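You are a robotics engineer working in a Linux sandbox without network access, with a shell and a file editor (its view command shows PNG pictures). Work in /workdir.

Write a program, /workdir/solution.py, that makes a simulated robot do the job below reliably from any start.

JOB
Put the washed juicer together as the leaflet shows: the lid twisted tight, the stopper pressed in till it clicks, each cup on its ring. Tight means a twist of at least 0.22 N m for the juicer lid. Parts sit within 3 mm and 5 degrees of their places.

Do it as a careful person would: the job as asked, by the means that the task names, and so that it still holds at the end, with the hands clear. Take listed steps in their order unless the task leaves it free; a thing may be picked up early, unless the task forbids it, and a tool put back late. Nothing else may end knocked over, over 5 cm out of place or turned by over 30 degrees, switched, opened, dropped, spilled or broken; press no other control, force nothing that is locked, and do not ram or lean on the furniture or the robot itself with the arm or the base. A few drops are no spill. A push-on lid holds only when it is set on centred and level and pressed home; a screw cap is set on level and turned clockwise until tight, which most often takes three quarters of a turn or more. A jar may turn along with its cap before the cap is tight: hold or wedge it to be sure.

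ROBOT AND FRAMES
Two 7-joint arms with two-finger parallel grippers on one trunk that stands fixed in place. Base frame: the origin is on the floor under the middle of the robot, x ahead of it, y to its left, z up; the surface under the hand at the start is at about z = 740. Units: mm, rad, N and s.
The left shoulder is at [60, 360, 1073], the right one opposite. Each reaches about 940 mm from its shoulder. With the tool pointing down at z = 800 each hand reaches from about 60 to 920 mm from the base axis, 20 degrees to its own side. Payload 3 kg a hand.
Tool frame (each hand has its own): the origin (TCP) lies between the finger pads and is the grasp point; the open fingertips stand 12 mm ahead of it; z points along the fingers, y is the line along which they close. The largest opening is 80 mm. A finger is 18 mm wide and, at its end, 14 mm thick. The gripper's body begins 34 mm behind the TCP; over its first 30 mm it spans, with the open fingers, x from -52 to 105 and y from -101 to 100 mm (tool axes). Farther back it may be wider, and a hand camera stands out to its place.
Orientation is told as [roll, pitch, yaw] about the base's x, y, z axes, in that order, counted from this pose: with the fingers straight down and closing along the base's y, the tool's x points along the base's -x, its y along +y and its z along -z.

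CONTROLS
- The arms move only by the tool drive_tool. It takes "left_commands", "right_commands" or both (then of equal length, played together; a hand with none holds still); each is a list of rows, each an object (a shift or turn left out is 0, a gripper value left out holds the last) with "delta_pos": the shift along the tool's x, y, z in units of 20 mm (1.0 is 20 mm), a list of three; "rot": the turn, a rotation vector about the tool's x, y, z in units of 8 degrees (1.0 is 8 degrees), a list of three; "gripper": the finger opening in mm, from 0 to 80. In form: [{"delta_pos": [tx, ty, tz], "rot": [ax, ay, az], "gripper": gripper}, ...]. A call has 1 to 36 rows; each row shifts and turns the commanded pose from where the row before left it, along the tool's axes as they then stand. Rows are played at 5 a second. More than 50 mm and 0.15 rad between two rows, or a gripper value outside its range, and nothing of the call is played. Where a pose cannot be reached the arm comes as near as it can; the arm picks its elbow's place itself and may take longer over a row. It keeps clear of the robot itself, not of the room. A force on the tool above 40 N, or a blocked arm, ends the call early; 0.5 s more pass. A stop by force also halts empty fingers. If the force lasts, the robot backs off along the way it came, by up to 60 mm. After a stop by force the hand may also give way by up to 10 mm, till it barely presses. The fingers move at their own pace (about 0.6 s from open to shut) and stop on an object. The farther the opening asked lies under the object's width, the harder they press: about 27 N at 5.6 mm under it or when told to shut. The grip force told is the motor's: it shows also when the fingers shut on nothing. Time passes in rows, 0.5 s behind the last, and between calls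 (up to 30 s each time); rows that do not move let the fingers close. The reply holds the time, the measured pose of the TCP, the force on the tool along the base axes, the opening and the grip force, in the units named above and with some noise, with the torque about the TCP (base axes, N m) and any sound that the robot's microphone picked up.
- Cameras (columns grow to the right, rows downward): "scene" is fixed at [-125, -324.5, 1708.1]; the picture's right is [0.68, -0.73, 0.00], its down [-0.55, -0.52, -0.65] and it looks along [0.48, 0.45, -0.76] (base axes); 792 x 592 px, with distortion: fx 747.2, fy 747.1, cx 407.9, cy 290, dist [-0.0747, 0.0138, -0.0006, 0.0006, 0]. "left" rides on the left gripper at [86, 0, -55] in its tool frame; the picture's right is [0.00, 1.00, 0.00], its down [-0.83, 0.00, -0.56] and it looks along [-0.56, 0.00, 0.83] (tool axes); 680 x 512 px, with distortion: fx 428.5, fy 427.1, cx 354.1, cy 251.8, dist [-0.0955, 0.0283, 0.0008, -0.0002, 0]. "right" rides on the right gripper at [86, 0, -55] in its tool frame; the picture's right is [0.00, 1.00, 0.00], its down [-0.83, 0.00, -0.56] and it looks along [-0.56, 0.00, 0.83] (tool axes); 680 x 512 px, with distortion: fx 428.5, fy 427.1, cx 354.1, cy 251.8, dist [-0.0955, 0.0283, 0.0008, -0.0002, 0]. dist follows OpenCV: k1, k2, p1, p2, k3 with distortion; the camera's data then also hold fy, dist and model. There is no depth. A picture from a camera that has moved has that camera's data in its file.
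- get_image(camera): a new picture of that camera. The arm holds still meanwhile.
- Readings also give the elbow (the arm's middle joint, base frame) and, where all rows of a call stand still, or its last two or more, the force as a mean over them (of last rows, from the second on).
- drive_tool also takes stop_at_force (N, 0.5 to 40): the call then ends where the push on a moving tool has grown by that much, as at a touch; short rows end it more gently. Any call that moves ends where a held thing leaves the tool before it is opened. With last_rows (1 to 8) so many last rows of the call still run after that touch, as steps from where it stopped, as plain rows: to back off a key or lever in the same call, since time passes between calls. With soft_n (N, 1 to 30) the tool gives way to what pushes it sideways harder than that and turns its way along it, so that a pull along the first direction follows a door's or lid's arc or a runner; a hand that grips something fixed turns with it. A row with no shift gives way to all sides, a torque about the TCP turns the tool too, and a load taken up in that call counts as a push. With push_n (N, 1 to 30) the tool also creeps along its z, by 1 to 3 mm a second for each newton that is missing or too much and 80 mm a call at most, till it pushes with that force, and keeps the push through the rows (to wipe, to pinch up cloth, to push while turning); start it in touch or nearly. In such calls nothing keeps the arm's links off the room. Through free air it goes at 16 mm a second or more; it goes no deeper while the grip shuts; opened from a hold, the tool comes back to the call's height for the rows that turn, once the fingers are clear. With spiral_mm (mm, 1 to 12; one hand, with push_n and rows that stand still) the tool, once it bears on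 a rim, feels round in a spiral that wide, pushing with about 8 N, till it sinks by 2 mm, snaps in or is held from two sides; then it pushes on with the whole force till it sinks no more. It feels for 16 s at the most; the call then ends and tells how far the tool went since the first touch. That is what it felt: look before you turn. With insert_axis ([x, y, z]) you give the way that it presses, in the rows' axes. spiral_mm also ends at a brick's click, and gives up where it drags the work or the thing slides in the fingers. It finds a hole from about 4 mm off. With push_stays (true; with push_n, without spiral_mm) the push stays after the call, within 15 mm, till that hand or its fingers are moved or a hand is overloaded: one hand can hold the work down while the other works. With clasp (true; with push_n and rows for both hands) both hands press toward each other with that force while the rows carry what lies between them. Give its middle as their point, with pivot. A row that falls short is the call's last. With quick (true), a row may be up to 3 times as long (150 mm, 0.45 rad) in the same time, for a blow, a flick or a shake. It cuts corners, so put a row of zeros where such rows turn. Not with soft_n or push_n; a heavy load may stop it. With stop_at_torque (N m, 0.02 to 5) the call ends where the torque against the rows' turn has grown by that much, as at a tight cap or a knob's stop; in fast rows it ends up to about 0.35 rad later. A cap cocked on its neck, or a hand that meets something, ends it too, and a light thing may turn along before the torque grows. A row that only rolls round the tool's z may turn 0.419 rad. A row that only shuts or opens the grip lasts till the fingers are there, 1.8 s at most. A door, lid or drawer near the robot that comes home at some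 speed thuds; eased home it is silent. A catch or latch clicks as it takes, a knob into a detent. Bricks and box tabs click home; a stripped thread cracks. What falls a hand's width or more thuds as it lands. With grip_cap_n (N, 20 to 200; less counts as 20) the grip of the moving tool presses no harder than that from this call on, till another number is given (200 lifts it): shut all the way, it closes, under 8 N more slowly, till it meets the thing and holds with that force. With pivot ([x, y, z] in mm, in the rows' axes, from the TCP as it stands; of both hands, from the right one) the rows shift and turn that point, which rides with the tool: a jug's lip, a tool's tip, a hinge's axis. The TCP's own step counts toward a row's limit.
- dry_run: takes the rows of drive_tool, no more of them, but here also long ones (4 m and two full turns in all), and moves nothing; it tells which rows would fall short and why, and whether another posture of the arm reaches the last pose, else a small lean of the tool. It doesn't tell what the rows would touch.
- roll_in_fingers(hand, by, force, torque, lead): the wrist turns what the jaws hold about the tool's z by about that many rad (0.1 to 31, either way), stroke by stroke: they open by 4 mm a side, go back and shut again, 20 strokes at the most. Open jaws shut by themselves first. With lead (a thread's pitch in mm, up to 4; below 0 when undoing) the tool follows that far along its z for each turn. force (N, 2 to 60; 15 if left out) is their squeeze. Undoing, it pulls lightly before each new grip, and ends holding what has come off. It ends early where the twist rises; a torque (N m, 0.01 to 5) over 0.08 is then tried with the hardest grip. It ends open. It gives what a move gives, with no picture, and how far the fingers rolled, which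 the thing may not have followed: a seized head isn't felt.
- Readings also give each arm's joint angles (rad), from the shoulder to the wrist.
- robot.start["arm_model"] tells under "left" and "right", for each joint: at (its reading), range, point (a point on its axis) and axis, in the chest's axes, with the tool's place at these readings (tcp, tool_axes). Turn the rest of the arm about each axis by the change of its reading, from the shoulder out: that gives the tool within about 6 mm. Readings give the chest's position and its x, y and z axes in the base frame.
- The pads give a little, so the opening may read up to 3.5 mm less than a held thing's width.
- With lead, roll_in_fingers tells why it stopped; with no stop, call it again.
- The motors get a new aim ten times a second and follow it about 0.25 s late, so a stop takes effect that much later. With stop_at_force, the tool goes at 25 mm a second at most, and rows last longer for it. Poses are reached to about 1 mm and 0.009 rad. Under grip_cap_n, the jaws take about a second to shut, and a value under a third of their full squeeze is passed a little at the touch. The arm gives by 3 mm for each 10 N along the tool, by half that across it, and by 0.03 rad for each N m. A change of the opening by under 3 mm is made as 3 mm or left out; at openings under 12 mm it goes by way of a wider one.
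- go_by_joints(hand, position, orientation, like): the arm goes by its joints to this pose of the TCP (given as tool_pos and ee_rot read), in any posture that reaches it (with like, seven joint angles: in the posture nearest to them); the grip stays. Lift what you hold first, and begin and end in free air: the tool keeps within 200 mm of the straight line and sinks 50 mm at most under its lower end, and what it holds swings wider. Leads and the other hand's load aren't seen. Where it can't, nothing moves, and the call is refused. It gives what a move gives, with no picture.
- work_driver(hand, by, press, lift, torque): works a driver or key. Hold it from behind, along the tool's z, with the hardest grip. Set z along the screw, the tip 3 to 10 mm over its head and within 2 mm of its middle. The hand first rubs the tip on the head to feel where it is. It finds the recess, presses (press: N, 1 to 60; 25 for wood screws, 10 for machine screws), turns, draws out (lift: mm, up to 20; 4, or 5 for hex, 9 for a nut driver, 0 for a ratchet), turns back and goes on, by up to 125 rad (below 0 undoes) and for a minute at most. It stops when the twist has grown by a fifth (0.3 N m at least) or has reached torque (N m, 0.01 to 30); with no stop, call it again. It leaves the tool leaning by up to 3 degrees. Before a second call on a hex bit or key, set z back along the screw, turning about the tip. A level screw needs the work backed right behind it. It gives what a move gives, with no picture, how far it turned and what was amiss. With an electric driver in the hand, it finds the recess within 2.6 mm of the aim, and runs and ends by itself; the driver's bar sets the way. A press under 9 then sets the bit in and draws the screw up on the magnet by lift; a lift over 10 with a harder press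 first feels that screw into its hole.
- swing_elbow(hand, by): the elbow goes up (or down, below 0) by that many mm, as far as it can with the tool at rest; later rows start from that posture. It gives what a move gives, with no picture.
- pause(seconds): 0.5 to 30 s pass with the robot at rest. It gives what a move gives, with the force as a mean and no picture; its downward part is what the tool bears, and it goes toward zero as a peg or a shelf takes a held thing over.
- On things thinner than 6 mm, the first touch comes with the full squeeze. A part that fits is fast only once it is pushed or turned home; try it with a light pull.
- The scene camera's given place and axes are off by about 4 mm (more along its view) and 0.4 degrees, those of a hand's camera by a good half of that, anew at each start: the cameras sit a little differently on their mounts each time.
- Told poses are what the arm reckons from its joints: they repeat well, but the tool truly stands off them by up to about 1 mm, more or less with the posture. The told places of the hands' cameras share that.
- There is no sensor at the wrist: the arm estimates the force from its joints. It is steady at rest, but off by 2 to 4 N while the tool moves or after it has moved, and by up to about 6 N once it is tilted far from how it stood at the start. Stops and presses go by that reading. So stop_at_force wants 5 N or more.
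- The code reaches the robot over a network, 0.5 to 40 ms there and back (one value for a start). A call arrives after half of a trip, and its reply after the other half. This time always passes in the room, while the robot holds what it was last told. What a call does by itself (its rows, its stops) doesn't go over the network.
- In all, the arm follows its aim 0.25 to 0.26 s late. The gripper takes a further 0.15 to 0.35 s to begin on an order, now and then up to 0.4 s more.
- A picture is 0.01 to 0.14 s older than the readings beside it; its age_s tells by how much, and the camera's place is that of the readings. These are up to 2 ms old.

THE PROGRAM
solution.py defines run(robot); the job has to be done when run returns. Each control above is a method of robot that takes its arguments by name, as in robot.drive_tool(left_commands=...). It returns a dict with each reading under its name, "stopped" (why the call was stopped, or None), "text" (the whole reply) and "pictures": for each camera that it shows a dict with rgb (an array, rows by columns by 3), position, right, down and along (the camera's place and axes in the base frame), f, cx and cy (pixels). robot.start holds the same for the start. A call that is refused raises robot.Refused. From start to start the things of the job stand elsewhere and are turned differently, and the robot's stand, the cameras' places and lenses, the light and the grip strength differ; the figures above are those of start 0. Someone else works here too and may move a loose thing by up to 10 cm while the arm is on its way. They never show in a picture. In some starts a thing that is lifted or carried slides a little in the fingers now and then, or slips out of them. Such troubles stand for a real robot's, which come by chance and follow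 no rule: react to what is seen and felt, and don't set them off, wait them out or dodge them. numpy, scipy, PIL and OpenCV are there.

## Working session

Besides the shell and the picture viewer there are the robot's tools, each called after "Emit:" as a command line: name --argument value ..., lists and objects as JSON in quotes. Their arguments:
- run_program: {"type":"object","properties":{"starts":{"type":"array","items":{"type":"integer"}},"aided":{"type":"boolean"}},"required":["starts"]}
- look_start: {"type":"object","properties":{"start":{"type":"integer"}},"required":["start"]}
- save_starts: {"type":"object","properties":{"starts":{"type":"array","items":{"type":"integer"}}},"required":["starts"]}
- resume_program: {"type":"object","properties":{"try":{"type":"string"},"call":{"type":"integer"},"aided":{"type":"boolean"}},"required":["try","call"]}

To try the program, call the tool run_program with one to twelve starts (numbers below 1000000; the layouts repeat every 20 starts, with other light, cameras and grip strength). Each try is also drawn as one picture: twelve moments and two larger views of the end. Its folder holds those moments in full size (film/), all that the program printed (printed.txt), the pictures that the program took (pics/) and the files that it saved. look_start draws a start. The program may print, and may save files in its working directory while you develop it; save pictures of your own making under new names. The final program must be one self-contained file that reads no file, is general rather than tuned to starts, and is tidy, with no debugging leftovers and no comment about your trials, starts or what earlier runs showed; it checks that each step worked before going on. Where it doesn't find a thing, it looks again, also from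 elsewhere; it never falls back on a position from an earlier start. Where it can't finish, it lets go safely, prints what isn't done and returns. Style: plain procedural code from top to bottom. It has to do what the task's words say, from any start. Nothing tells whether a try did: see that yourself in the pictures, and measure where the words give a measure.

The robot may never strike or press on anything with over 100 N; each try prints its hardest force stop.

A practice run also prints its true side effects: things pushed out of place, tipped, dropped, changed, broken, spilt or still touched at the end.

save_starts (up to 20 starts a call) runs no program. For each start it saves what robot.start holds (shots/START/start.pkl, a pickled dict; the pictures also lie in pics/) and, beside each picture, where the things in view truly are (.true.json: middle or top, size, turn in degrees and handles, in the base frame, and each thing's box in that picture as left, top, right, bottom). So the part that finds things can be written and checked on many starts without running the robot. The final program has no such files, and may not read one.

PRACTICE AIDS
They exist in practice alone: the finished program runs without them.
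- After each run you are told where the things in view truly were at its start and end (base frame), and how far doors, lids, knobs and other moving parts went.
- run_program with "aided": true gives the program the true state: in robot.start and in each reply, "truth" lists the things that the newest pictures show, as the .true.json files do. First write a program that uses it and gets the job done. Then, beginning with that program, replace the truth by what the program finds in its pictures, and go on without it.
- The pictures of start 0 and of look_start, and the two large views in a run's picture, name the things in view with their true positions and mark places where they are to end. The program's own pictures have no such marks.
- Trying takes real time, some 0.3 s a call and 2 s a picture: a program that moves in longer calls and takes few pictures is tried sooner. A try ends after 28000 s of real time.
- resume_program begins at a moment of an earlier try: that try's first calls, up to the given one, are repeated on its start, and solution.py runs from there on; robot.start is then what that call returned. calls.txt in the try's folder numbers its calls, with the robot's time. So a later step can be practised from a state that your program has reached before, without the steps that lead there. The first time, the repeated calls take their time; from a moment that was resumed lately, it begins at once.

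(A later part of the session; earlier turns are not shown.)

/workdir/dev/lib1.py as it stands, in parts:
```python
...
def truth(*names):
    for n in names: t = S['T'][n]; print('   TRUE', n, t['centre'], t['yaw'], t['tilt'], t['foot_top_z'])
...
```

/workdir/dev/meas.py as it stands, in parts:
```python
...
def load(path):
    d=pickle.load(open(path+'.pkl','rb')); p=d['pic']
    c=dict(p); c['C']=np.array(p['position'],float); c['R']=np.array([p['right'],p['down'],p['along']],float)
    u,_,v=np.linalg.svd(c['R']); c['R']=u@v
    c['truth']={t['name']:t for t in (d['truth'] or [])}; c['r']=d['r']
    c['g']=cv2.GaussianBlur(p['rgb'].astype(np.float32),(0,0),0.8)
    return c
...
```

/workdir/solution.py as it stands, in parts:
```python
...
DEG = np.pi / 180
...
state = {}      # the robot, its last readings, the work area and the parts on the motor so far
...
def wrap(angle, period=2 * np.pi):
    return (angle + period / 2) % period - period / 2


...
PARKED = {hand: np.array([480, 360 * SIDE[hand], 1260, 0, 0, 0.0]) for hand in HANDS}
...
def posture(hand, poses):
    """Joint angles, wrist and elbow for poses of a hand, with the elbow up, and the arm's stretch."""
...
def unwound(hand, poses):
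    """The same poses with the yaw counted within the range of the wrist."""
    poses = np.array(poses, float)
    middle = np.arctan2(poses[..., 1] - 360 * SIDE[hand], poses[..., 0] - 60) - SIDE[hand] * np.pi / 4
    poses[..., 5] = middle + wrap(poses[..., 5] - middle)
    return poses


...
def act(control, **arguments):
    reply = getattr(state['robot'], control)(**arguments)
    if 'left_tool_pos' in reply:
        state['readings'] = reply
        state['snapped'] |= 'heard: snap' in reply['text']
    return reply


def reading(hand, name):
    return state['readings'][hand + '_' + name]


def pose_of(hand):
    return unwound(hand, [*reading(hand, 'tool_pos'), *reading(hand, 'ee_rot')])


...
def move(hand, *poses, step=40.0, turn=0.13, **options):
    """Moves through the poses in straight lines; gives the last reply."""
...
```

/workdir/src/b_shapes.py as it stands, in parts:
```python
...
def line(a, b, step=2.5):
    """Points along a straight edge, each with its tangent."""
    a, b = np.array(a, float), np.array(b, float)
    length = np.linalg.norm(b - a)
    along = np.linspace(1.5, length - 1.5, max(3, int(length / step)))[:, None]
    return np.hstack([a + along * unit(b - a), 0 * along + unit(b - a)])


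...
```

View /workdir/runs/028_start67/film.png

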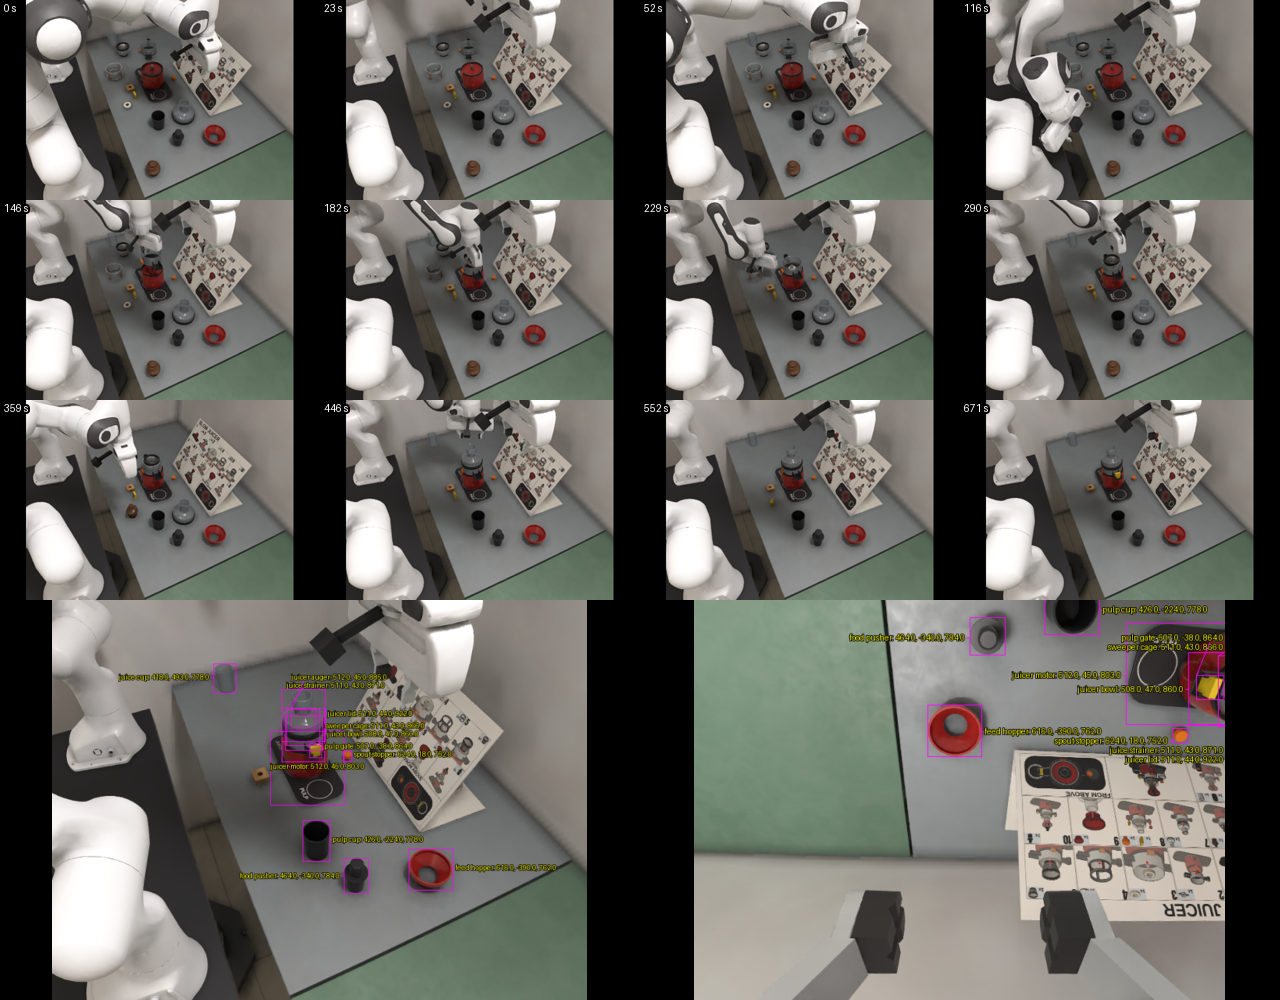

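```bash
cd /workdir; grep -c leant runs/*/log.txt | grep -v ':0'; grep leant runs/028_start67/log.txt | cut -c1-175; grep -m1 leant runs/028_start67/log.txt; ls runs/028_start67 runs/028_start67/pics | head -24
```

```text
runs/020_start57/log.txt:8
runs/026_start57/log.txt:6
runs/028_start63/log.txt:3
runs/028_start67/log.txt:36
runs/028_start69/log.txt:3
runs/028_start70/log.txt:1
runs/028_start71/log.txt:3
  71  121.2      . l 20 [499.2, 133.3, 941.2] [-0.4, -3.2, -49.6] F [1.0, -0.5, -1.2] Tz 0.0 w 24.1 0.2 el 204 the left forearm leant on something, up to 50 N | hardest press 
 143  210.1      . l 19 [483.0, 345.4, 1026.6] [0.0, 0.1, -0.3] F [0.8, 0.5, -1.6] Tz -0.05 w 21.2 0.1 el 116 the left forearm leant on something, up to 36 N | hardest press o
 144  213.3      . l 5 [482.9, 343.2, 1067.1] [0.5, 0.3, -0.6] F [0.8, 0.7, 1.0] Tz 0.03 w 21.2 0.1 el 116 the left forearm leant on something, up to 57 N | hardest press of b
 204  294.7      . l 18 [486.4, 282.9, 1028.5] [0.2, 0.1, -0.4] F [1.0, 0.0, 0.8] Tz -0.01 w 16.7 0.0 el 118 the left forearm leant on something, up to 54 N | hardest press of
 205  298.9      . l 5 [485.6, 281.2, 1079.6] [0.6, 0.1, -0.8] F [1.4, 0.1, 0.1] Tz 0.05 w 16.7 0.0 el 118 the left forearm leant on something, up to 61 N | hardest press of b
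 208  302.2      . l 8 [479.3, 360.4, 1103.2] [0.0, -0.1, -0.1] F [2.3, 0.4, 1.7] Tz -0.09 w 16.7 0.0 el 125 the left forearm leant on something, up to 17 N | hardest press of
 210  303.8      . l 0 [479.2, 360.4, 1102.9] [0.0, -0.1, -0.1] F [1.5, 0.1, -0.9] Tz -0.05 w 16.7 0.0 el 64 left hand out of reach, approached as far as the arm can: row 1 | 
 211  305.5      . l 6 [480.9, 360.6, 1199.4] [0.1, -0.5, -0.1] F [1.0, 1.2, 1.2] Tz 0.12 w 16.7 0.1 el 125 the left forearm leant on something, up to 42 N | hardest press of 
 213  307.2      . l 0 [480.4, 360.7, 1199.9] [0.1, -0.5, -0.1] F [0.0, -0.1, 1.0] Tz 0.03 w 16.7 0.0 el 63 left hand out of reach, approached as far as the arm can: row 1 | t
 244  349.8      . l 20 [480.2, 360.1, 1169.8] [0.2, 0.3, 0.3] F [0.3, 1.1, 0.6] Tz 0.12 w 42.7 0.0 el 113 the left forearm leant on something, up to 61 N | hardest press of b
 317  441.6      . l 16 [480.3, 359.8, 1145.3] [0.2, 0.4, -0.2] F [-0.5, 0.4, 2.3] Tz 0.02 w 69.5 0.0 el 124 the left forearm leant on something, up to 27 N | hardest press of
 342  488.4      . l 24 [480.5, 359.8, 1082.4] [-0.1, -0.6, -0.1] F [0.5, 0.8, 0.8] Tz 0.12 w 69.5 0.2 el 113 the left forearm leant on something, up to 40 N | hardest press o
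 343  489.9      . l 5 [479.7, 358.8, 1101.8] [-0.1, -0.6, -0.1] F [0.2, 2.1, -0.7] Tz -0.13 w 69.5 0.0 el 124 the left forearm leant on something, up to 13 N | hardest press 
 344  491.4      . l 1 [479.8, 359.1, 1101.6] [-0.1, -0.6, -0.0] F [-0.1, 1.8, 0.2] Tz -0.23 w 47.6 0.1 el 124 the left forearm leant on something, up to 11 N | hardest press 
 346  492.7      . l 0 [480.1, 359.2, 1101.4] [-0.1, -0.6, -0.1] F [1.1, -0.1, 0.5] Tz -0.09 w 47.6 0.0 el 63 left hand out of reach, approached as far as the arm can: row 1 |
 374  529.0      . l 25 [446.9, 244.4, 1018.0] [-0.1, 2.7, -8.6] F [-0.9, -1.0, 0.5] Tz 0.12 w 37.6 0.1 el 132 the left forearm leant on something, up to 38 N | hardest press 
 375  531.3      . l 5 [444.8, 242.7, 1026.1] [0.6, 2.9, -8.8] F [0.0, 0.1, 1.1] Tz -0.05 w 37.6 0.0 el 122 the left forearm leant on something, up to 61 N | hardest press of 
 378  535.9      . l 11 [479.8, 359.4, 1092.2] [0.5, -0.6, -0.7] F [-0.5, 0.5, 1.2] Tz 0.03 w 37.6 0.1 el 114 the left forearm leant on something, up to 52 N | hardest press o
 379  537.4      . l 5 [479.6, 358.4, 1110.6] [0.5, -0.6, -0.6] F [-0.2, 1.0, -1.1] Tz 0.05 w 37.6 0.1 el 124 the left forearm leant on something, up to 11 N | hardest press o
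 382  541.2      . l 6 [479.4, 360.7, 1245.4] [0.0, -0.9, -0.1] F [0.8, -0.3, -0.9] Tz -0.11 w 37.6 0.1 el 126 the left forearm leant on something, up to 18 N | hardest press 
 383  543.0      . l 1 [479.3, 360.8, 1245.6] [0.0, -0.8, -0.1] F [0.8, -0.4, -0.8] Tz -0.11 w 47.4 0.1 el 126 the left forearm leant on something, up to 9 N | hardest press o
 385  544.3      . l 0 [479.5, 360.6, 1245.4] [0.0, -0.8, -0.1] F [0.8, 0.6, 1.7] Tz 0.09 w 47.4 0.1 el 64 left hand out of reach, approached as far as the arm can: row 1 | th
 386  546.5      . l 18 [480.0, 362.9, 1146.4] [0.3, -0.5, -0.1] F [-0.6, -0.9, 2.2] Tz 0.04 w 47.4 0.0 el 113 the left forearm leant on something, up to 50 N | hardest press 
 389  549.6      . l 5 [479.0, 361.0, 1259.5] [0.0, 0.0, -0.1] F [0.1, 0.1, -0.6] Tz -0.01 w 47.4 0.0 el 119 the left forearm leant on something, up to 6 N | hardest press of 
 445  625.9      . l 18 [480.0, 360.1, 1100.4] [0.3, 0.7, 0.0] F [1.1, -0.3, 2.0] Tz -0.06 w 42.5 0.1 el 124 the left forearm leant on something, up to 27 N | hardest press of
 448  629.2      . l 6 [480.4, 361.6, 1194.6] [0.0, -0.3, 0.2] F [-0.3, -0.5, 0.9] Tz 0.07 w 42.5 0.0 el 126 the left forearm leant on something, up to 30 N | hardest press of
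 450  631.0      . l 0 [480.4, 361.6, 1194.2] [0.0, -0.3, 0.1] F [0.2, -0.1, 2.7] Tz 0.06 w 42.5 0.1 el 64 left hand out of reach, approached as far as the arm can: row 1 | th
 451  632.4      . l 16 [480.6, 362.5, 1080.2] [0.2, 0.3, 0.1] F [0.3, 1.1, 2.3] Tz -0.19 w 42.5 0.0 el 124 the left forearm leant on something, up to 26 N | hardest press of 
 452  635.3      . l 5 [479.5, 360.9, 1102.7] [1.0, 0.4, -0.1] F [0.9, 0.8, 0.3] Tz -0.12 w 42.5 0.0 el 117 the left forearm leant on something, up to 68 N | hardest press of 
 455  638.8      . l 6 [480.2, 361.4, 1234.0] [-0.3, -0.5, -0.1] F [0.7, 0.1, -1.1] Tz -0.2 w 42.5 0.1 el 126 the left forearm leant on something, up to 25 N | hardest press o
 458  642.0      . l 17 [480.2, 363.4, 1131.7] [0.2, 0.2, 0.0] F [-0.2, 1.1, 0.0] Tz -0.02 w 42.5 0.0 el 125 the left forearm leant on something, up to 36 N | hardest press of
 460  643.7      . l 0 [479.9, 363.2, 1131.8] [0.1, 0.3, 0.0] F [0.2, 0.7, 0.3] Tz 0.06 w 42.5 0.0 el 65 left hand out of reach, approached as far as the arm can: row 1 | the 
 461  645.6      . l 6 [479.2, 361.0, 1250.6] [-0.1, -0.5, 0.0] F [-0.1, -0.6, 0.6] Tz -0.01 w 42.5 0.0 el 126 the left forearm leant on something, up to 18 N | hardest press 
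 464  648.9      . l 18 [479.4, 361.7, 1126.7] [0.1, 0.0, 0.1] F [1.4, -0.8, 0.7] Tz -0.11 w 42.5 0.0 el 125 the left forearm leant on something, up to 11 N | hardest press of
 475  665.1      . r 9 [628.8, 23.9, 771.8] [0.3, 19.4, 29.7] F [0.9, -0.6, 0.7] Tz -0.07 w 42.5 0.1 el 54 the right forearm leant on something, up to 30 N | hardest press of 
 477  671.1      . r 26 [482.8, -359.5, 1257.0] [-0.4, 0.6, 0.4] F [0.2, -0.3, -0.8] Tz -0.1 w 42.5 0.0 el 34 the right forearm leant on something, up to 30 N | hardest press 
  71  121.2      . l 20 [499.2, 133.3, 941.2] [-0.4, -3.2, -49.6] F [1.0, -0.5, -1.2] Tz 0.0 w 24.1 0.2 el 204 the left forearm leant on something, up to 50 N | hardest press of base, trunk or arm so far: 35 N | stops so far: 1 | stopped in row 15 (left hand): 
runs/028_start67:
calls.txt
dbg.pkl
film
film.png
log.txt
pics
printed.txt
solution.py

runs/028_start67/pics:
000_left.json
000_left.png
000_right.json
000_right.png
000_scene.json
000_scene.png
006_left.json
006_left.png
009_left.json
009_left.png
012_left.json
012_left.png
016_left.json
```

```bash
cd /workdir; for s in 69 70 71; do echo == $s; grep -B3 leant runs/028_start$s/log.txt | cut -c1-190; done; python - <<'E'
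import json,glob,pickle
for s in range(20):
    T={}
    for t in pickle.load(open('/workdir/data/%d/truth.pkl'%(s+20),'rb')): T[t['name']]=t
    print(s,[round(x) for x in T['stopper block']['centre'][:2]],[round(x) for x in T['juice cup']['centre'][:2]],end=' | ')
E
python - <<'E'
import pickle
s=pickle.load(open('/workdir/shots/0/start.pkl','rb')); print(s['arm_model']['left'])
E
```

```text
== 69
 567  864.2 take pulp cup ('right', (63, 59, 0, 0), -60, 0, 0)
 567  864.2 reach_for pulp cup right
 567  864.2 travel right
 569  868.7      . r 10 [731.5, -110.0, 844.8] [-0.5, 27.2, 59.5] F [0.0, -0.5, 1.0] Tz -0.01 w 80.0 0.1 el 6 the right forearm leant on something, up to 33 N | hardest press of base, trunk 
 570  868.7    fit pulp cup q 0.51 moved [-0.4, -0.1, -1.2] yaw -0.2 tilt 87.7 ERR [0.6, -0.0, -1.7] yaw 0.0 truetilt 88 age 0
 571  870.2      . r 3 [732.2, -110.4, 841.6] [-0.3, 26.4, 59.7] F [0.2, 0.3, 1.6] Tz -0.04 w 80.0 0.1 el 6 the right forearm leant on something, up to 46 N | hardest press of base, trunk or
 572  874.1      . r 17 [710.7, -139.6, 766.9] [0.1, 27.8, 59.9] F [-1.1, -0.2, 0.7] Tz 0.01 w 80.0 0.1 el 8 the right forearm leant on something, up to 15 N | hardest press of base, trunk o
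== 70
 486  696.9    search pulp cup q 0.08 [389.9, -344.6] ERR [-54.1, 39.4, 9.2] yaw 0.0 truetilt 88 age 0
 486  696.9    fallen pulp cup q 0.62 tilt 88 ERR [0.7, -0.2, -1.4] yaw 0.0 truetilt 88 age 0 spots [[436.0, -374.0], [448.0, -406.0], [472.0, -382.0], [424.0, -342.0]] cpu 3
 486  696.9 travel left
 488  707.2      . l 29 [480.9, 360.3, 1259.4] [-0.2, -0.1, 0.1] F [-0.4, 1.5, -0.7] Tz -0.19 w 79.5 0.1 el 62 the left forearm leant on something, up to 20 N
== 71
 280  393.3      . l 5 [665.5, 121.9, 851.0] [0.2, 0.0, -141.0] F [0.4, 0.9, 0.8] Tz 0.06 w 47.7 0.0 el 52 
 281  393.3    fit gate q 0.79 moved [0.1, -1.5, 0.2] yaw -1.1 tilt 0.0 ERR [0.3, -0.5, 0.2] yaw -0.9 truetilt 0 age 0
 282  395.3      . l 3 [664.8, 122.8, 819.5] [0.1, 0.0, -142.0] F [0.0, 1.2, 0.3] Tz 0.05 w 47.7 0.0 el 54 
 283  397.6      . l 9 [665.3, 121.8, 776.8] [0.1, 0.0, -141.9] F [-0.3, 1.1, 0.2] Tz 0.21 w 47.7 0.0 el 56 the left forearm leant on something, up to 15 N
 284  397.6    fit gate q 0.76 moved [-0.1, 0.4, 0.4] yaw 1.0 tilt 0.0 ERR [0.2, -0.1, 0.4] yaw 0.1 truetilt 0 age 0
 285  398.6      . l 1 [665.1, 121.8, 775.1] [-0.1, 0.2, -141.0] F [-0.4, 0.7, 0.0] Tz 0.27 w 47.7 0.0 el 55 the left forearm leant on something, up to 7 N
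 286  400.3      . l 3 [664.8, 122.0, 774.8] [-0.2, 0.2, -141.0] F [0.4, 1.0, -0.5] Tz 0.16 w 25.9 30.3 el 55 the left forearm leant on something, up to 5 N
{'at': [-0.15568, -0.20159, 0.02862, 2.33071, 0.00593, 1.01281, -0.13125], 'range': [[-2.86234, 2.86234], [-1.72788, 1.72788], [-2.86234, 2.86234], [0.10472, 3.03687], [-2.86234, 2.86234], [-0.57596, 3.12414], [-3.64774, 2.07694]], 'point': [[60.0, 360.0, 0.0], [60.0, 360.0, 0.0], [-2.5, 350.2, 309.6], [77.7, 360.4, 326.1], [444.0, 408.1, 192.6], [444.0, 408.1, 192.6], [531.1, 419.7, 85.5]], 'axis': [[0.0, 0.0, -1.0], [-0.155, 0.9879, 0.0], [0.1978, 0.031, -0.9798], [-0.1272, 0.9919, 0.0057], [-0.8408, -0.1109, 0.5299], [-0.1303, 0.9915, 0.0007], [0.0006, -0.0007, 1.0]], 'slides': [False, False, False, False, False, False, False], 'tcp': [531.1, 419.8, -14.5], 'tool_axes': [[-1.0, 0.0005, 0.0006], [0.0005, 1.0, 0.0007], [-0.0006, 0.0007, -1.0]]}Traceback (most recent call last):
  File "<stdin>", line 4, in <module>
TypeError: string indices must be integers, not 'str'
```

```bash
cd /workdir; mkdir -p pics; python - <<'E'
import pickle,numpy as np,cv2
out=[]
for n in (0,3,7,12):
    s=pickle.load(open('shots/%d/start.pkl'%n,'rb')); p=s['pictures']['scene']; im=cv2.resize(p['rgb'],None,fx=1,fy=1).copy()
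    R=np.array([p['right'],p['down'],p['along']]); K=np.array([[p['f'],0,p['cx']],[0,p['fy'],p['cy']],[0,0,1.]])
    def pr(X): return tuple(int(v) for v in cv2.projectPoints(((np.array(X)-p['position'])@R.T)[None],np.zeros(3),np.zeros(3),K,np.array(p['dist']))[0].ravel())
    for h in('left','right'):
        m=s['arm_model'][h]; P=np.array(m['point'])+[0,0,1073]; A=np.array(m['axis'])
        if n==0: print(h,m['range'],A.round(2).tolist())
        for j in(3,5):
            a=A[j]*np.sign(A[j][1])
            cv2.line(im,pr(P[j]),pr(P[j]+130*a),(255,0,0),1); cv2.line(im,pr(P[j]),pr(P[j]-130*a),(0,0,255),1)
        cv2.line(im,pr(P[3]),pr(P[5]),(0,255,0),1); cv2.line(im,pr(P[6]),pr(P[5]),(0,255,0),1)
    out.append(im[:330])
cv2.imwrite('pics/a.png',np.vstack([np.hstack(out[:2]),np.hstack(out[2:])])[...,::-1])
for s in range(20):
    T=pickle.load(open('/workdir/data/%d/truth.pkl'%(s+20),'rb'))
    T=T if isinstance(T,dict) else {t['name']:t for t in T}
    print(s,[round(x) for x in T['stopper block']['centre'][:2]],[round(x) for x in T['juice cup']['centre'][:2]],end=' | ')
E
```

```text
left [[-2.86234, 2.86234], [-1.72788, 1.72788], [-2.86234, 2.86234], [0.10472, 3.03687], [-2.86234, 2.86234], [-0.57596, 3.12414], [-3.64774, 2.07694]] [[0.0, 0.0, -1.0], [-0.16, 0.99, 0.0], [0.2, 0.03, -0.98], [-0.13, 0.99, 0.01], [-0.84, -0.11, 0.53], [-0.13, 0.99, 0.0], [0.0, -0.0, 1.0]]
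right [[-2.86234, 2.86234], [-1.72788, 1.72788], [-2.86234, 2.86234], [0.10472, 3.03687], [-2.86234, 2.86234], [-0.57596, 3.12414], [-3.64774, 2.07694]] [[0.0, 0.0, 1.0], [-0.25, 0.97, 0.0], [0.3, 0.08, 0.95], [-0.33, 0.94, 0.03], [0.86, 0.31, -0.39], [-0.34, 0.94, -0.0], [0.0, -0.0, -1.0]]
0 [385, 150] [609, 638] | 1 [385, 100] [449, 518] | 2 [535, 50] [716, 512] | 3 [385, 50] [564, 513] | 4 [435, 0] [792, 436] | 5 [485, 0] [430, 265] | 6 [385, 0] [608, 499] | 7 [385, 50] [418, 493] | 8 [485, 100] [542, 490] | 9 [535, 50] [644, 495] | 10 [385, 0] [527, 469] | 11 [435, 50] [497, 517] | 12 [585, 50] [613, 364] | 13 [385, 0] [503, 364] | 14 [485, 0] [842, 354] | 15 [385, 50] [662, 505] | 16 [485, 0] [460, 366] | 17 [485, 0] [573, 447] | 18 [435, 50] [674, 487] | 19 [385, 50] [493, 429] | 
```

View /workdir/pics/a.png

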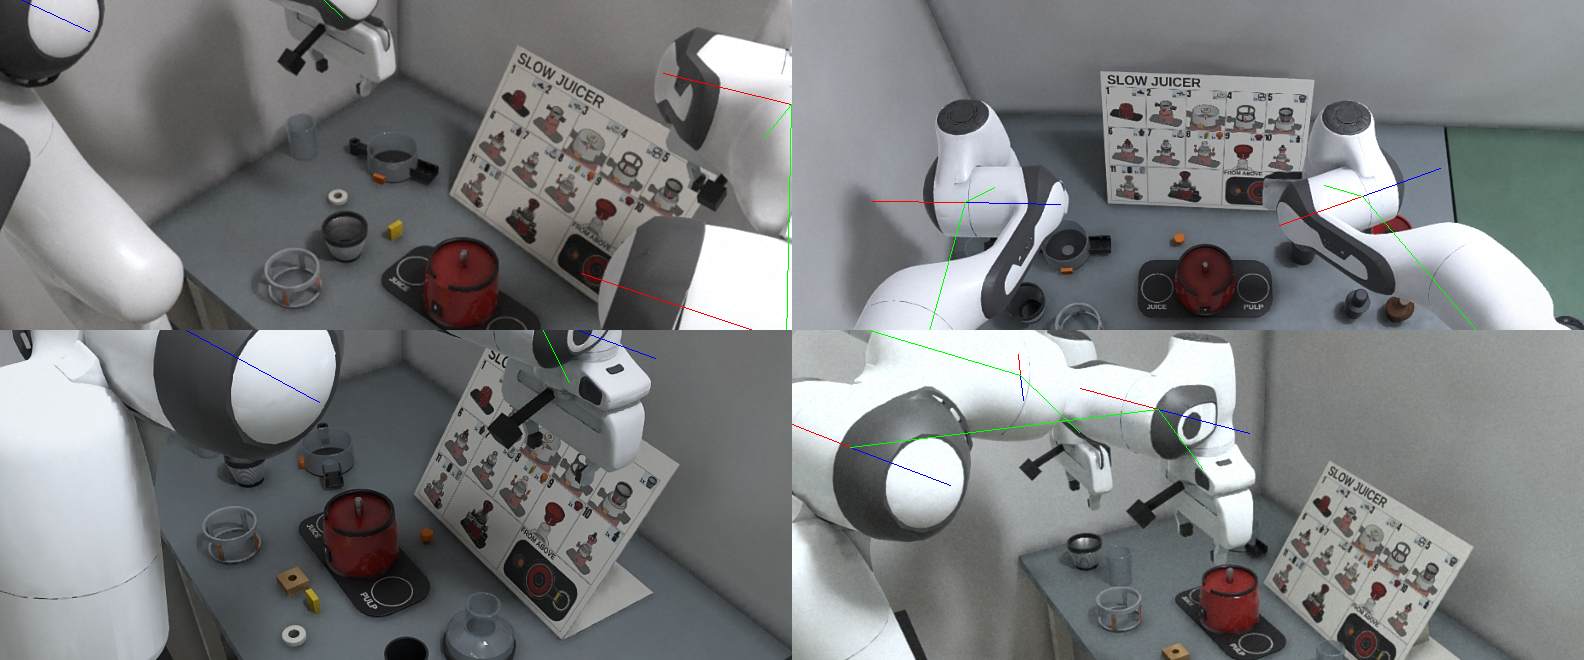

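```bash
cd /workdir; cat src/[a-e]_*.py > solution.py; cat >> solution.py <<'E'

def run(robot):
    state.update(robot=robot, readings=robot.start, snapped=False)
    def say(tag,r=None):
        p=pose_of('left'); q,_,e,_=posture('left',p)
        print('%-6s t%.0f'%(tag,state['readings']['time']),p[:3].round().astype(int).tolist(),(p[3:]/DEG).round().astype(int).tolist(),'dq',(np.array(reading('left','joint angles'))-q).round(2).tolist(),'q2 %.2f'%q[1],'de',(reading('left','elbow')-e).round().astype(int).tolist(), ' | '.join(l for l in r['text'].split('\n') if not l.startswith(('time','left_','right_','chest','left joints','right joints')))[:110] if r else '')
    def P(x,y,z,pitch=0,yaw=0): return unwound('left',[x,y,z,0,pitch*DEG,yaw*DEG])
    def go(*a): say('go',move('left',P(*a)))
    def fix():
        p=pose_of('left')
        try: say('FIX',act('go_by_joints',hand='left',position=p[:3].tolist(),orientation=[float(x) for x in reading('left','ee_rot')],like=posture('left',p)[0].tolist()))
        except robot.Refused as e: print('refused',e)
    move('right',PARKED['right']); say('start')
    go(480,360,1260); fix(); go(480,360,1060); go(517,47,1060); go(517,47,1060,0,60); go(517,47,1060,0,-130); say('pause',act('pause',seconds=3))
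    go(480,360,1060); go(480,360,1260); go(517,47,1060); fix()
    go(517,47,1060,0,-130); fix(); go(480,360,1060); fix(); go(480,360,1260); fix()
    go(420,-100,1060,-10,-135); fix(); go(300,-100,1060,-10,-45); fix(); go(500,133,1060); go(590,370,1060); fix(); go(340,100,1060); go(340,100,900); fix(); go(340,100,1060); go(340,400,1060); go(340,400,900); fix()
E
```

```text
(no output)
```

Emit:
run_program --starts '[60]' --aided true

```text
start 60: the program ran to its end; ended at 72 s after 32 calls; force stops 0; side effects: none; picture: runs/029_start60/film.png
truly, at the start (base frame, mm): juicer motor middle [520.0, 150.0, 803.0], turned -90.0 degrees; juicer bowl middle [695.0, 478.0, 765.0], turned -77.0 degrees; shaft seal middle [557.0, 485.0, 746.0], turned 69.0 degrees; sweeper cage middle [353.0, 377.0, 767.0], turned 120.0 degrees; juice strainer middle [473.0, 375.0, 772.0], turned 1.0 degrees; juicer auger middle [301.0, 121.0, 777.0], turned 107.0 degrees; feed hopper middle [741.0, -275.0, 762.0], turned 156.0 degrees; food pusher middle [378.0, -80.0, 784.0], turned -86.0 degrees; pulp gate middle [559.0, 337.0, 756.0], turned -96.0 degrees; juice cup middle [609.0, 638.0, 778.0], turned -71.0 degrees; pulp cup middle [446.0, -225.0, 778.0], turned 95.0 degrees; juicer lid middle [516.0, -89.0, 787.0], turned 98.0 degrees; spout stopper middle [348.0, -168.0, 752.0], turned -92.0 degrees; stopper block middle [385.0, 150.0, 749.0], turned -90.0 degrees; juicer leaflet middle [787.0, 119.0, 873.0], turned -95.0 degrees
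truly, at the end (base frame, mm): juicer motor middle [520.0, 150.0, 803.0], turned -90.0 degrees; juicer bowl middle [695.0, 478.0, 765.0], turned -77.0 degrees; shaft seal middle [557.0, 485.0, 746.0], turned 69.0 degrees; sweeper cage middle [353.0, 377.0, 767.0], turned 120.0 degrees; juice strainer middle [473.0, 375.0, 772.0], turned 1.0 degrees; juicer auger middle [301.0, 121.0, 777.0], turned 107.0 degrees; feed hopper middle [741.0, -275.0, 762.0], turned 156.0 degrees; food pusher middle [378.0, -80.0, 784.0], turned -86.0 degrees; pulp gate middle [559.0, 337.0, 756.0], turned -96.0 degrees; juice cup middle [609.0, 638.0, 778.0], turned -71.0 degrees; pulp cup middle [446.0, -225.0, 778.0], turned 95.0 degrees; juicer lid middle [516.0, -89.0, 787.0], turned 98.0 degrees; spout stopper middle [348.0, -168.0, 752.0], turned -92.0 degrees; stopper block middle [385.0, 150.0, 749.0], turned -90.0 degrees
0.0, 0.12, -0.0, 0.05, 0.0, -0.04] q2 -0.37 de [0, -14, 0] head pan, tilt: [0.148, 0.922]
FIX    t43 [482, 360, 1059] [0, 0, 0] dq [-0.02, -0.0, 0.02, 0.0, 0.01, 0.0, -0.01] q2 -0.37 de [1, -2, 0] head pan, tilt: [0.148, 0.922]
go     t45 [480, 360, 1260] [0, 0, 0] dq [-0.02, -0.0, 0.02, 0.0, 0.01, -0.0, -0.01] q2 -0.42 de [-1, -3, 0] head pan, tilt: [0.148, 0.922]
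FIX    t45 [480, 360, 1260] [0, 0, 0] dq [-0.02, -0.0, 0.02, 0.0, 0.01, -0.0, -0.01] q2 -0.42 de [0, -3, 0] head pan, tilt: [0.148, 0.922]
go     t50 [421, -100, 1060] [0, -10, -135] dq [-0.27, 0.01, 0.28, -0.0, -0.04, -0.0, 0.03] q2 0.11 de [7, 5, 0] head pan, tilt: [0.148, 0.922]
FIX    t51 [421, -100, 1060] [0, -10, -135] dq [-0.09, 0.0, 0.09, -0.0, -0.01, -0.0, 0.01] q2 0.11 de [2, 2, 0] head pan, tilt: [0.148, 0.922]
go     t54 [300, -100, 1060] [0, -10, -45] dq [-0.22, -0.0, 0.22, 0.0, 0.04, -0.0, -0.03] q2 -0.15 de [-9, -4, 0] head pan, tilt: [0.148, 0.922]
FIX    t55 [300, -100, 1060] [0, -10, -45] dq [-0.01, 0.0, 0.01, 0.0, 0.0, -0.0, -0.0] q2 -0.15 de [-1, 0, 0] head pan, tilt: [0.148, 0.922]
go     t57 [500, 134, 1060] [0, 0, 0] dq [0.26, -0.01, -0.25, 0.0, -0.04, 0.0, 0.03] q2 -0.15 de [5, 10, -1] head pan, tilt: [0.148, 0.922]
go     t59 [589, 370, 1061] [0, 0, 0] dq [0.51, -0.01, -0.5, -0.0, -0.03, 0.0, 0.02] q2 -0.05 de [0, 8, 0] head pan, tilt: [0.148, 0.922]
FIX    t61 [589, 370, 1061] [0, 0, 0] dq [0.24, 0.0, -0.24, -0.0, -0.01, 0.0, 0.01] q2 -0.05 de [0, 4, -1] head pan, tilt: [0.148, 0.922]
go     t63 [338, 100, 1061] [0, 0, 0] dq [-0.24, -0.01, 0.22, -0.0, 0.13, 0.01, -0.11] q2 -0.51 de [-26, -29, -3] head pan, tilt: [0.148, 0.922]
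go     t65 [340, 100, 900] [0, 0, 0] dq [-0.27, -0.0, 0.29, -0.0, 0.1, 0.0, -0.07] q2 -0.16 de [-11, -12, 0] head pan, tilt: [0.148, 0.922]
FIX    t66 [340, 100, 900] [0, 0, 0] dq [-0.07, -0.0, 0.08, -0.0, 0.03, 0.0, -0.02] q2 -0.16 de [-2, -3, 0] head pan, tilt: [0.148, 0.922]
go     t67 [340, 100, 1060] [0, 0, 0] dq [-0.03, -0.0, 0.03, -0.0, 0.02, -0.0, -0.02] q2 -0.50 de [-3, -3, 1] head pan, tilt: [0.148, 0.922]
go     t70 [340, 400, 1061] [-1, 0, 0] dq [0.48, -0.08, -0.44, -0.01, -0.37, 0.07, 0.34] q2 -0.88 de [-4, 131, -22] head pan, tilt: [0.148, 0.922]
go     t71 [339, 401, 900] [1, 0, 0] dq [0.65, -0.15, -0.88, -0.05, -0.77, 0.18, 0.51] q2 -0.50 de [-23, 138, -33] head pan, tilt: [0.148, 0.922]
FIX    t72 [339, 402, 900] [1, 0, 0] dq [0.65, -0.15, -0.88, -0.05, -0.77, 0.18, 0.51] q2 -0.49 de [-24, 138, -34] head pan, tilt: [0.148, 0.922]
```

```bash
cd /workdir; sed 's/head pan.*//' runs/029_start60/printed.txt | head -18
```

```text
start  t3 [452, 337, 1020] [0, 0, 0] dq [-0.08, -0.0, 0.08, -0.0, 0.04, -0.0, -0.03] q2 -0.41 de [0, -11, 0] 
go     t5 [480, 360, 1260] [0, 0, 0] dq [-0.05, -0.0, 0.04, 0.0, 0.01, 0.0, -0.01] q2 -0.42 de [0, -5, 0] 
FIX    t5 [480, 359, 1260] [0, 0, 0] dq [-0.0, 0.0, 0.0, -0.0, 0.0, 0.0, -0.0] q2 -0.42 de [0, 0, 0] 
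go     t7 [480, 360, 1060] [0, 0, 0] dq [-0.0, -0.0, 0.0, -0.0, 0.0, -0.0, 0.0] q2 -0.37 de [0, 0, 0] 
go     t10 [517, 48, 1059] [0, 0, 0] dq [-0.36, 0.0, 0.37, -0.0, -0.01, 0.0, 0.01] q2 0.03 de [2, 3, 0] 
go     t13 [517, 46, 1061] [0, 0, 60] dq [-0.35, 0.0, 0.35, -0.0, -0.01, 0.0, 0.01] q2 0.03 de [2, 2, 0] 
go     t19 [517, 47, 1060] [0, 0, -130] dq [-0.38, 0.0, 0.39, -0.0, -0.01, 0.0, 0.01] q2 0.03 de [3, 2, -1] 
pause  t22 [517, 47, 1060] [0, 0, -130] dq [-0.38, 0.0, 0.39, -0.0, -0.01, -0.0, 0.01] q2 0.03 de [3, 2, -1] 
go     t26 [481, 360, 1061] [0, 0, 0] dq [-0.2, -0.01, 0.19, -0.0, 0.08, 0.0, -0.07] q2 -0.37 de [0, -24, 0] 
go     t28 [479, 359, 1260] [0, 0, 0] dq [-0.24, -0.01, 0.18, 0.0, 0.08, 0.0, -0.07] q2 -0.43 de [1, -28, -1] 
go     t31 [517, 46, 1060] [0, 0, 0] dq [-0.62, 0.01, 0.62, -0.0, -0.02, 0.0, 0.02] q2 0.03 de [4, 5, 0] 
FIX    t32 [517, 46, 1060] [0, 0, 0] dq [-0.26, 0.0, 0.26, -0.0, -0.01, -0.0, 0.01] q2 0.03 de [1, 2, 0] 
go     t37 [518, 47, 1060] [0, 0, -130] dq [-0.3, 0.0, 0.3, -0.0, -0.01, 0.0, 0.01] q2 0.03 de [1, 2, 0] 
FIX    t38 [518, 47, 1060] [0, 0, -130] dq [-0.3, 0.0, 0.3, 0.0, -0.01, -0.0, 0.01] q2 0.03 de [1, 2, 0] 
go     t42 [482, 360, 1059] [0, 0, 0] dq [-0.12, -0.0, 0.12, -0.0, 0.05, 0.0, -0.04] q2 -0.37 de [0, -14, 0] 
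FIX    t43 [482, 360, 1059] [0, 0, 0] dq [-0.02, -0.0, 0.02, 0.0, 0.01, 0.0, -0.01] q2 -0.37 de [1, -2, 0] 
go     t45 [480, 360, 1260] [0, 0, 0] dq [-0.02, -0.0, 0.02, 0.0, 0.01, -0.0, -0.01] q2 -0.42 de [-1, -3, 0] 
FIX    t45 [480, 360, 1260] [0, 0, 0] dq [-0.02, -0.0, 0.02, 0.0, 0.01, -0.0, -0.01] q2 -0.42 de [0, -3, 0] 
```

```bash
cd /workdir; cat src/[a-e]_*.py > solution.py; cat >> solution.py <<'E'

def run(robot):
    state.update(robot=robot, readings=robot.start, snapped=False)
    def say(tag,r=None):
        p=pose_of('left'); q,_,e,_=posture('left',p); Q=np.array(reading('left','joint angles'))
        print('%-5s t%.1f'%(tag,state['readings']['time']),p[:3].round().astype(int).tolist(),'q3 %.2f q2 %.2f q4 %.2f'%(Q[2],q[1],q[3]),'ey',round(reading('left','elbow')[1]),round(e[1]), ' | '.join(l for l in r['text'].split('\n') if not l.startswith(('time','head','left_','right_','chest','left joints','right joints')))[:110] if r else '')
    def P(x,y,z,pitch=0,yaw=0): return unwound('left',[x,y,z,0,pitch*DEG,yaw*DEG])
    def go(*a): say('go',move('left',P(*a)))
    def fix(b=0,p=None):
        p=pose_of('left') if p is None else p
        try: say('J%.1f'%b,act('go_by_joints',hand='left',position=p[:3].tolist(),orientation=[float(wrap(x)) for x in p[3:]],like=(posture('left',p)[0]+[-b,0,b,0,0,0,0]).tolist()))
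        except robot.Refused as e: print('refused',e)
    move('right',PARKED['right'])
    for x,y in ((353,377),(311,233),(398,384)):
        fix(0,PARKED['left']); go(x,y,1020); go(x,y,920); go(x,y,850); fix(); fix(0.5); go(x,y,1020); go(517,47,1060)
    fix(); fix(); fix(); fix(0.6); fix(0.6); fix(-0.6); fix(0,P(517,47,1090)); go(590,370,1090); go(517,47,1090); fix(0,P(590,370,1090)); fix(0,P(517,47,1090))
E
```

```text
(no output)
```

Emit:
run_program --starts '[60]' --aided true

```text
start 60: the program ran to its end; ended at 63 s after 36 calls; force stops 0; side effects: none; picture: runs/030_start60/film.png
truly, at the start (base frame, mm): juicer motor middle [520.0, 150.0, 803.0], turned -90.0 degrees; juicer bowl middle [695.0, 478.0, 765.0], turned -77.0 degrees; shaft seal middle [557.0, 485.0, 746.0], turned 69.0 degrees; sweeper cage middle [353.0, 377.0, 767.0], turned 120.0 degrees; juice strainer middle [473.0, 375.0, 772.0], turned 1.0 degrees; juicer auger middle [301.0, 121.0, 777.0], turned 107.0 degrees; feed hopper middle [741.0, -275.0, 762.0], turned 156.0 degrees; food pusher middle [378.0, -80.0, 784.0], turned -86.0 degrees; pulp gate middle [559.0, 337.0, 756.0], turned -96.0 degrees; juice cup middle [609.0, 638.0, 778.0], turned -71.0 degrees; pulp cup middle [446.0, -225.0, 778.0], turned 95.0 degrees; juicer lid middle [516.0, -89.0, 787.0], turned 98.0 degrees; spout stopper middle [348.0, -168.0, 752.0], turned -92.0 degrees; stopper block middle [385.0, 150.0, 749.0], turned -90.0 degrees; juicer leaflet middle [787.0, 119.0, 873.0], turned -95.0 degrees
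truly, at the end (base frame, mm): juicer motor middle [520.0, 150.0, 803.0], turned -90.0 degrees; juicer bowl middle [695.0, 478.0, 765.0], turned -77.0 degrees; shaft seal middle [557.0, 485.0, 746.0], turned 69.0 degrees; sweeper cage middle [353.0, 377.0, 767.0], turned 120.0 degrees; juice strainer middle [473.0, 375.0, 772.0], turned 1.0 degrees; juicer auger middle [301.0, 121.0, 777.0], turned 107.0 degrees; feed hopper middle [741.0, -275.0, 762.0], turned 156.0 degrees; food pusher middle [378.0, -80.0, 784.0], turned -86.0 degrees; pulp gate middle [559.0, 337.0, 756.0], turned -96.0 degrees; juice cup middle [609.0, 638.0, 778.0], turned -71.0 degrees; pulp cup middle [446.0, -225.0, 778.0], turned 95.0 degrees; juicer lid middle [516.0, -89.0, 787.0], turned 98.0 degrees; spout stopper middle [348.0, -168.0, 752.0], turned -92.0 degrees; stopper block middle [385.0, 150.0, 749.0], turned -90.0 degrees; juicer leaflet middle [787.0, 119.0, 873.0], turned -95.0 degrees
J0.0  t4.3 [480, 361, 1260] q3 0.01 q2 -0.42 q4 2.02 ey 359 360 
go    t6.2 [352, 376, 1020] q3 -0.02 q2 -0.80 q4 2.91 ey 356 351 
go    t7.3 [353, 377, 920] q3 -0.06 q2 -0.53 q4 3.03 ey 364 355 
go    t8.6 [353, 378, 850] q3 -0.78 q2 -0.22 q4 3.06 ey 423 361 
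J0.0  t11.7 [353, 378, 850] q3 0.74 q2 -0.22 q4 3.05 ey 302 361 
J0.5  t12.4 [353, 378, 850] q3 0.74 q2 -0.22 q4 3.05 ey 302 361 
go    t14.1 [352, 378, 1020] q3 0.50 q2 -0.79 q4 2.91 ey 224 350 
go    t16.6 [519, 47, 1061] q3 1.68 q2 0.03 q4 2.05 ey 247 308 
J0.0  t20.0 [480, 360, 1260] q3 0.00 q2 -0.42 q4 2.02 ey 360 360 
go    t22.1 [311, 233, 1020] q3 0.27 q2 -0.85 q4 2.93 ey 379 443 
go    t23.3 [311, 232, 921] q3 0.75 q2 -0.58 q4 3.07 ey 290 408 
go    t24.2 [310, 232, 849] q3 1.13 q2 -0.25 q4 3.10 ey 258 359 
J0.0  t24.9 [310, 232, 849] q3 1.12 q2 -0.25 q4 3.10 ey 259 359 
J0.5  t25.7 [310, 232, 849] q3 1.12 q2 -0.25 q4 3.10 ey 259 359 
go    t27.2 [310, 234, 1021] q3 0.70 q2 -0.86 q4 2.94 ey 251 443 
go    t29.4 [519, 47, 1058] q3 1.65 q2 0.04 q4 2.05 ey 224 306 
J0.0  t32.7 [480, 360, 1260] q3 0.00 q2 -0.42 q4 2.02 ey 360 360 
go    t34.8 [397, 384, 1020] q3 -0.04 q2 -0.61 q4 2.79 ey 360 352 
go    t35.9 [398, 384, 920] q3 -0.05 q2 -0.36 q4 2.90 ey 363 358 
go    t36.8 [398, 384, 850] q3 -0.05 q2 -0.10 q4 2.92 ey 366 364 
J0.0  t37.6 [398, 384, 850] q3 -0.05 q2 -0.10 q4 2.92 ey 366 364 
J0.5  t39.0 [398, 383, 850] q3 0.43 q2 -0.10 q4 2.92 ey 347 364 
go    t40.5 [398, 385, 1020] q3 0.33 q2 -0.61 q4 2.79 ey 288 352 
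go    t43.0 [517, 47, 1060] q3 0.89 q2 0.03 q4 2.06 ey 317 308 
J0.0  t45.2 [516, 47, 1060] q3 0.17 q2 0.03 q4 2.06 ey 309 308 
J0.0  t46.1 [516, 46, 1060] q3 0.18 q2 0.03 q4 2.06 ey 309 308 
J0.0  t47.1 [516, 46, 1060] q3 0.18 q2 0.03 q4 2.06 ey 309 308 
J0.6  t48.5 [516, 47, 1060] q3 0.56 q2 0.03 q4 2.06 ey 312 308 
J0.6  t49.2 [516, 46, 1060] q3 0.56 q2 0.03 q4 2.06 ey 312 308 
J-0.6 t51.7 [516, 46, 1060] q3 -0.48 q2 0.03 q4 2.06 ey 304 308 
J0.0  t53.4 [517, 47, 1090] q3 -0.47 q2 0.00 q4 2.01 ey 312 313 
go    t55.7 [588, 370, 1090] q3 -0.73 q2 -0.07 q4 2.10 ey 380 361 
go    t58.0 [518, 47, 1089] q3 -0.40 q2 0.01 q4 2.01 ey 311 312 
J0.0  t60.4 [589, 370, 1090] q3 -0.19 q2 -0.07 q4 2.10 ey 365 361 
J0.0  t62.7 [518, 48, 1090] q3 0.15 q2 0.00 q4 2.01 ey 313 313
```

```bash
cd /workdir; cat runs/030_start60/printed.txt | head -12
```

```text
J0.0  t4.3 [480, 361, 1260] q3 0.01 q2 -0.42 q4 2.02 ey 359 360 
go    t6.2 [352, 376, 1020] q3 -0.02 q2 -0.80 q4 2.91 ey 356 351 
go    t7.3 [353, 377, 920] q3 -0.06 q2 -0.53 q4 3.03 ey 364 355 
go    t8.6 [353, 378, 850] q3 -0.78 q2 -0.22 q4 3.06 ey 423 361 
J0.0  t11.7 [353, 378, 850] q3 0.74 q2 -0.22 q4 3.05 ey 302 361 
J0.5  t12.4 [353, 378, 850] q3 0.74 q2 -0.22 q4 3.05 ey 302 361 
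go    t14.1 [352, 378, 1020] q3 0.50 q2 -0.79 q4 2.91 ey 224 350 
go    t16.6 [519, 47, 1061] q3 1.68 q2 0.03 q4 2.05 ey 247 308 
J0.0  t20.0 [480, 360, 1260] q3 0.00 q2 -0.42 q4 2.02 ey 360 360 
go    t22.1 [311, 233, 1020] q3 0.27 q2 -0.85 q4 2.93 ey 379 443 
go    t23.3 [311, 232, 921] q3 0.75 q2 -0.58 q4 3.07 ey 290 408 
go    t24.2 [310, 232, 849] q3 1.13 q2 -0.25 q4 3.10 ey 258 359 
```

```bash
cd /workdir; python - <<'E'
import pickle,numpy as np,cv2
out=[]
for n in (4,5,6,10,13,14,16,17,3,7,12,19):
    s=pickle.load(open('shots/%d/start.pkl'%n,'rb')); best=None
    xs,ys=np.meshgrid(np.arange(200,1200,3.),np.arange(750,300,-1.5))
    for cam in('scene',):
        p=s['pictures'][cam]
        R=np.array([p['right'],p['down'],p['along']]); K=np.array([[p['f'],0,p['cx']],[0,p['fy'],p['cy']],[0,0,1.]])
        X=np.stack([xs,ys,0*xs+740],-1).reshape(-1,3)
        uv=cv2.projectPoints((X-p['position'])@R.T,np.zeros(3),np.zeros(3),K,np.array(p['dist']))[0].reshape(*xs.shape,2).astype(np.float32)
        im=cv2.remap(p['rgb'],uv[...,0],uv[...,1],cv2.INTER_LINEAR)
    for y in(500,550,600):
        r=int((750-y)/1.5); im[r,::6]=(255,0,0); cv2.putText(im,str(y),(2,r),0,0.4,(255,255,0))
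    cv2.putText(im,str(n),(290,15),0,0.6,(255,255,0)); out.append(im)
cv2.imwrite('pics/a.png',np.vstack([np.hstack(out[i:i+4]) for i in(0,4,8)])[...,::-1])
E
```

```text
(no output)
```

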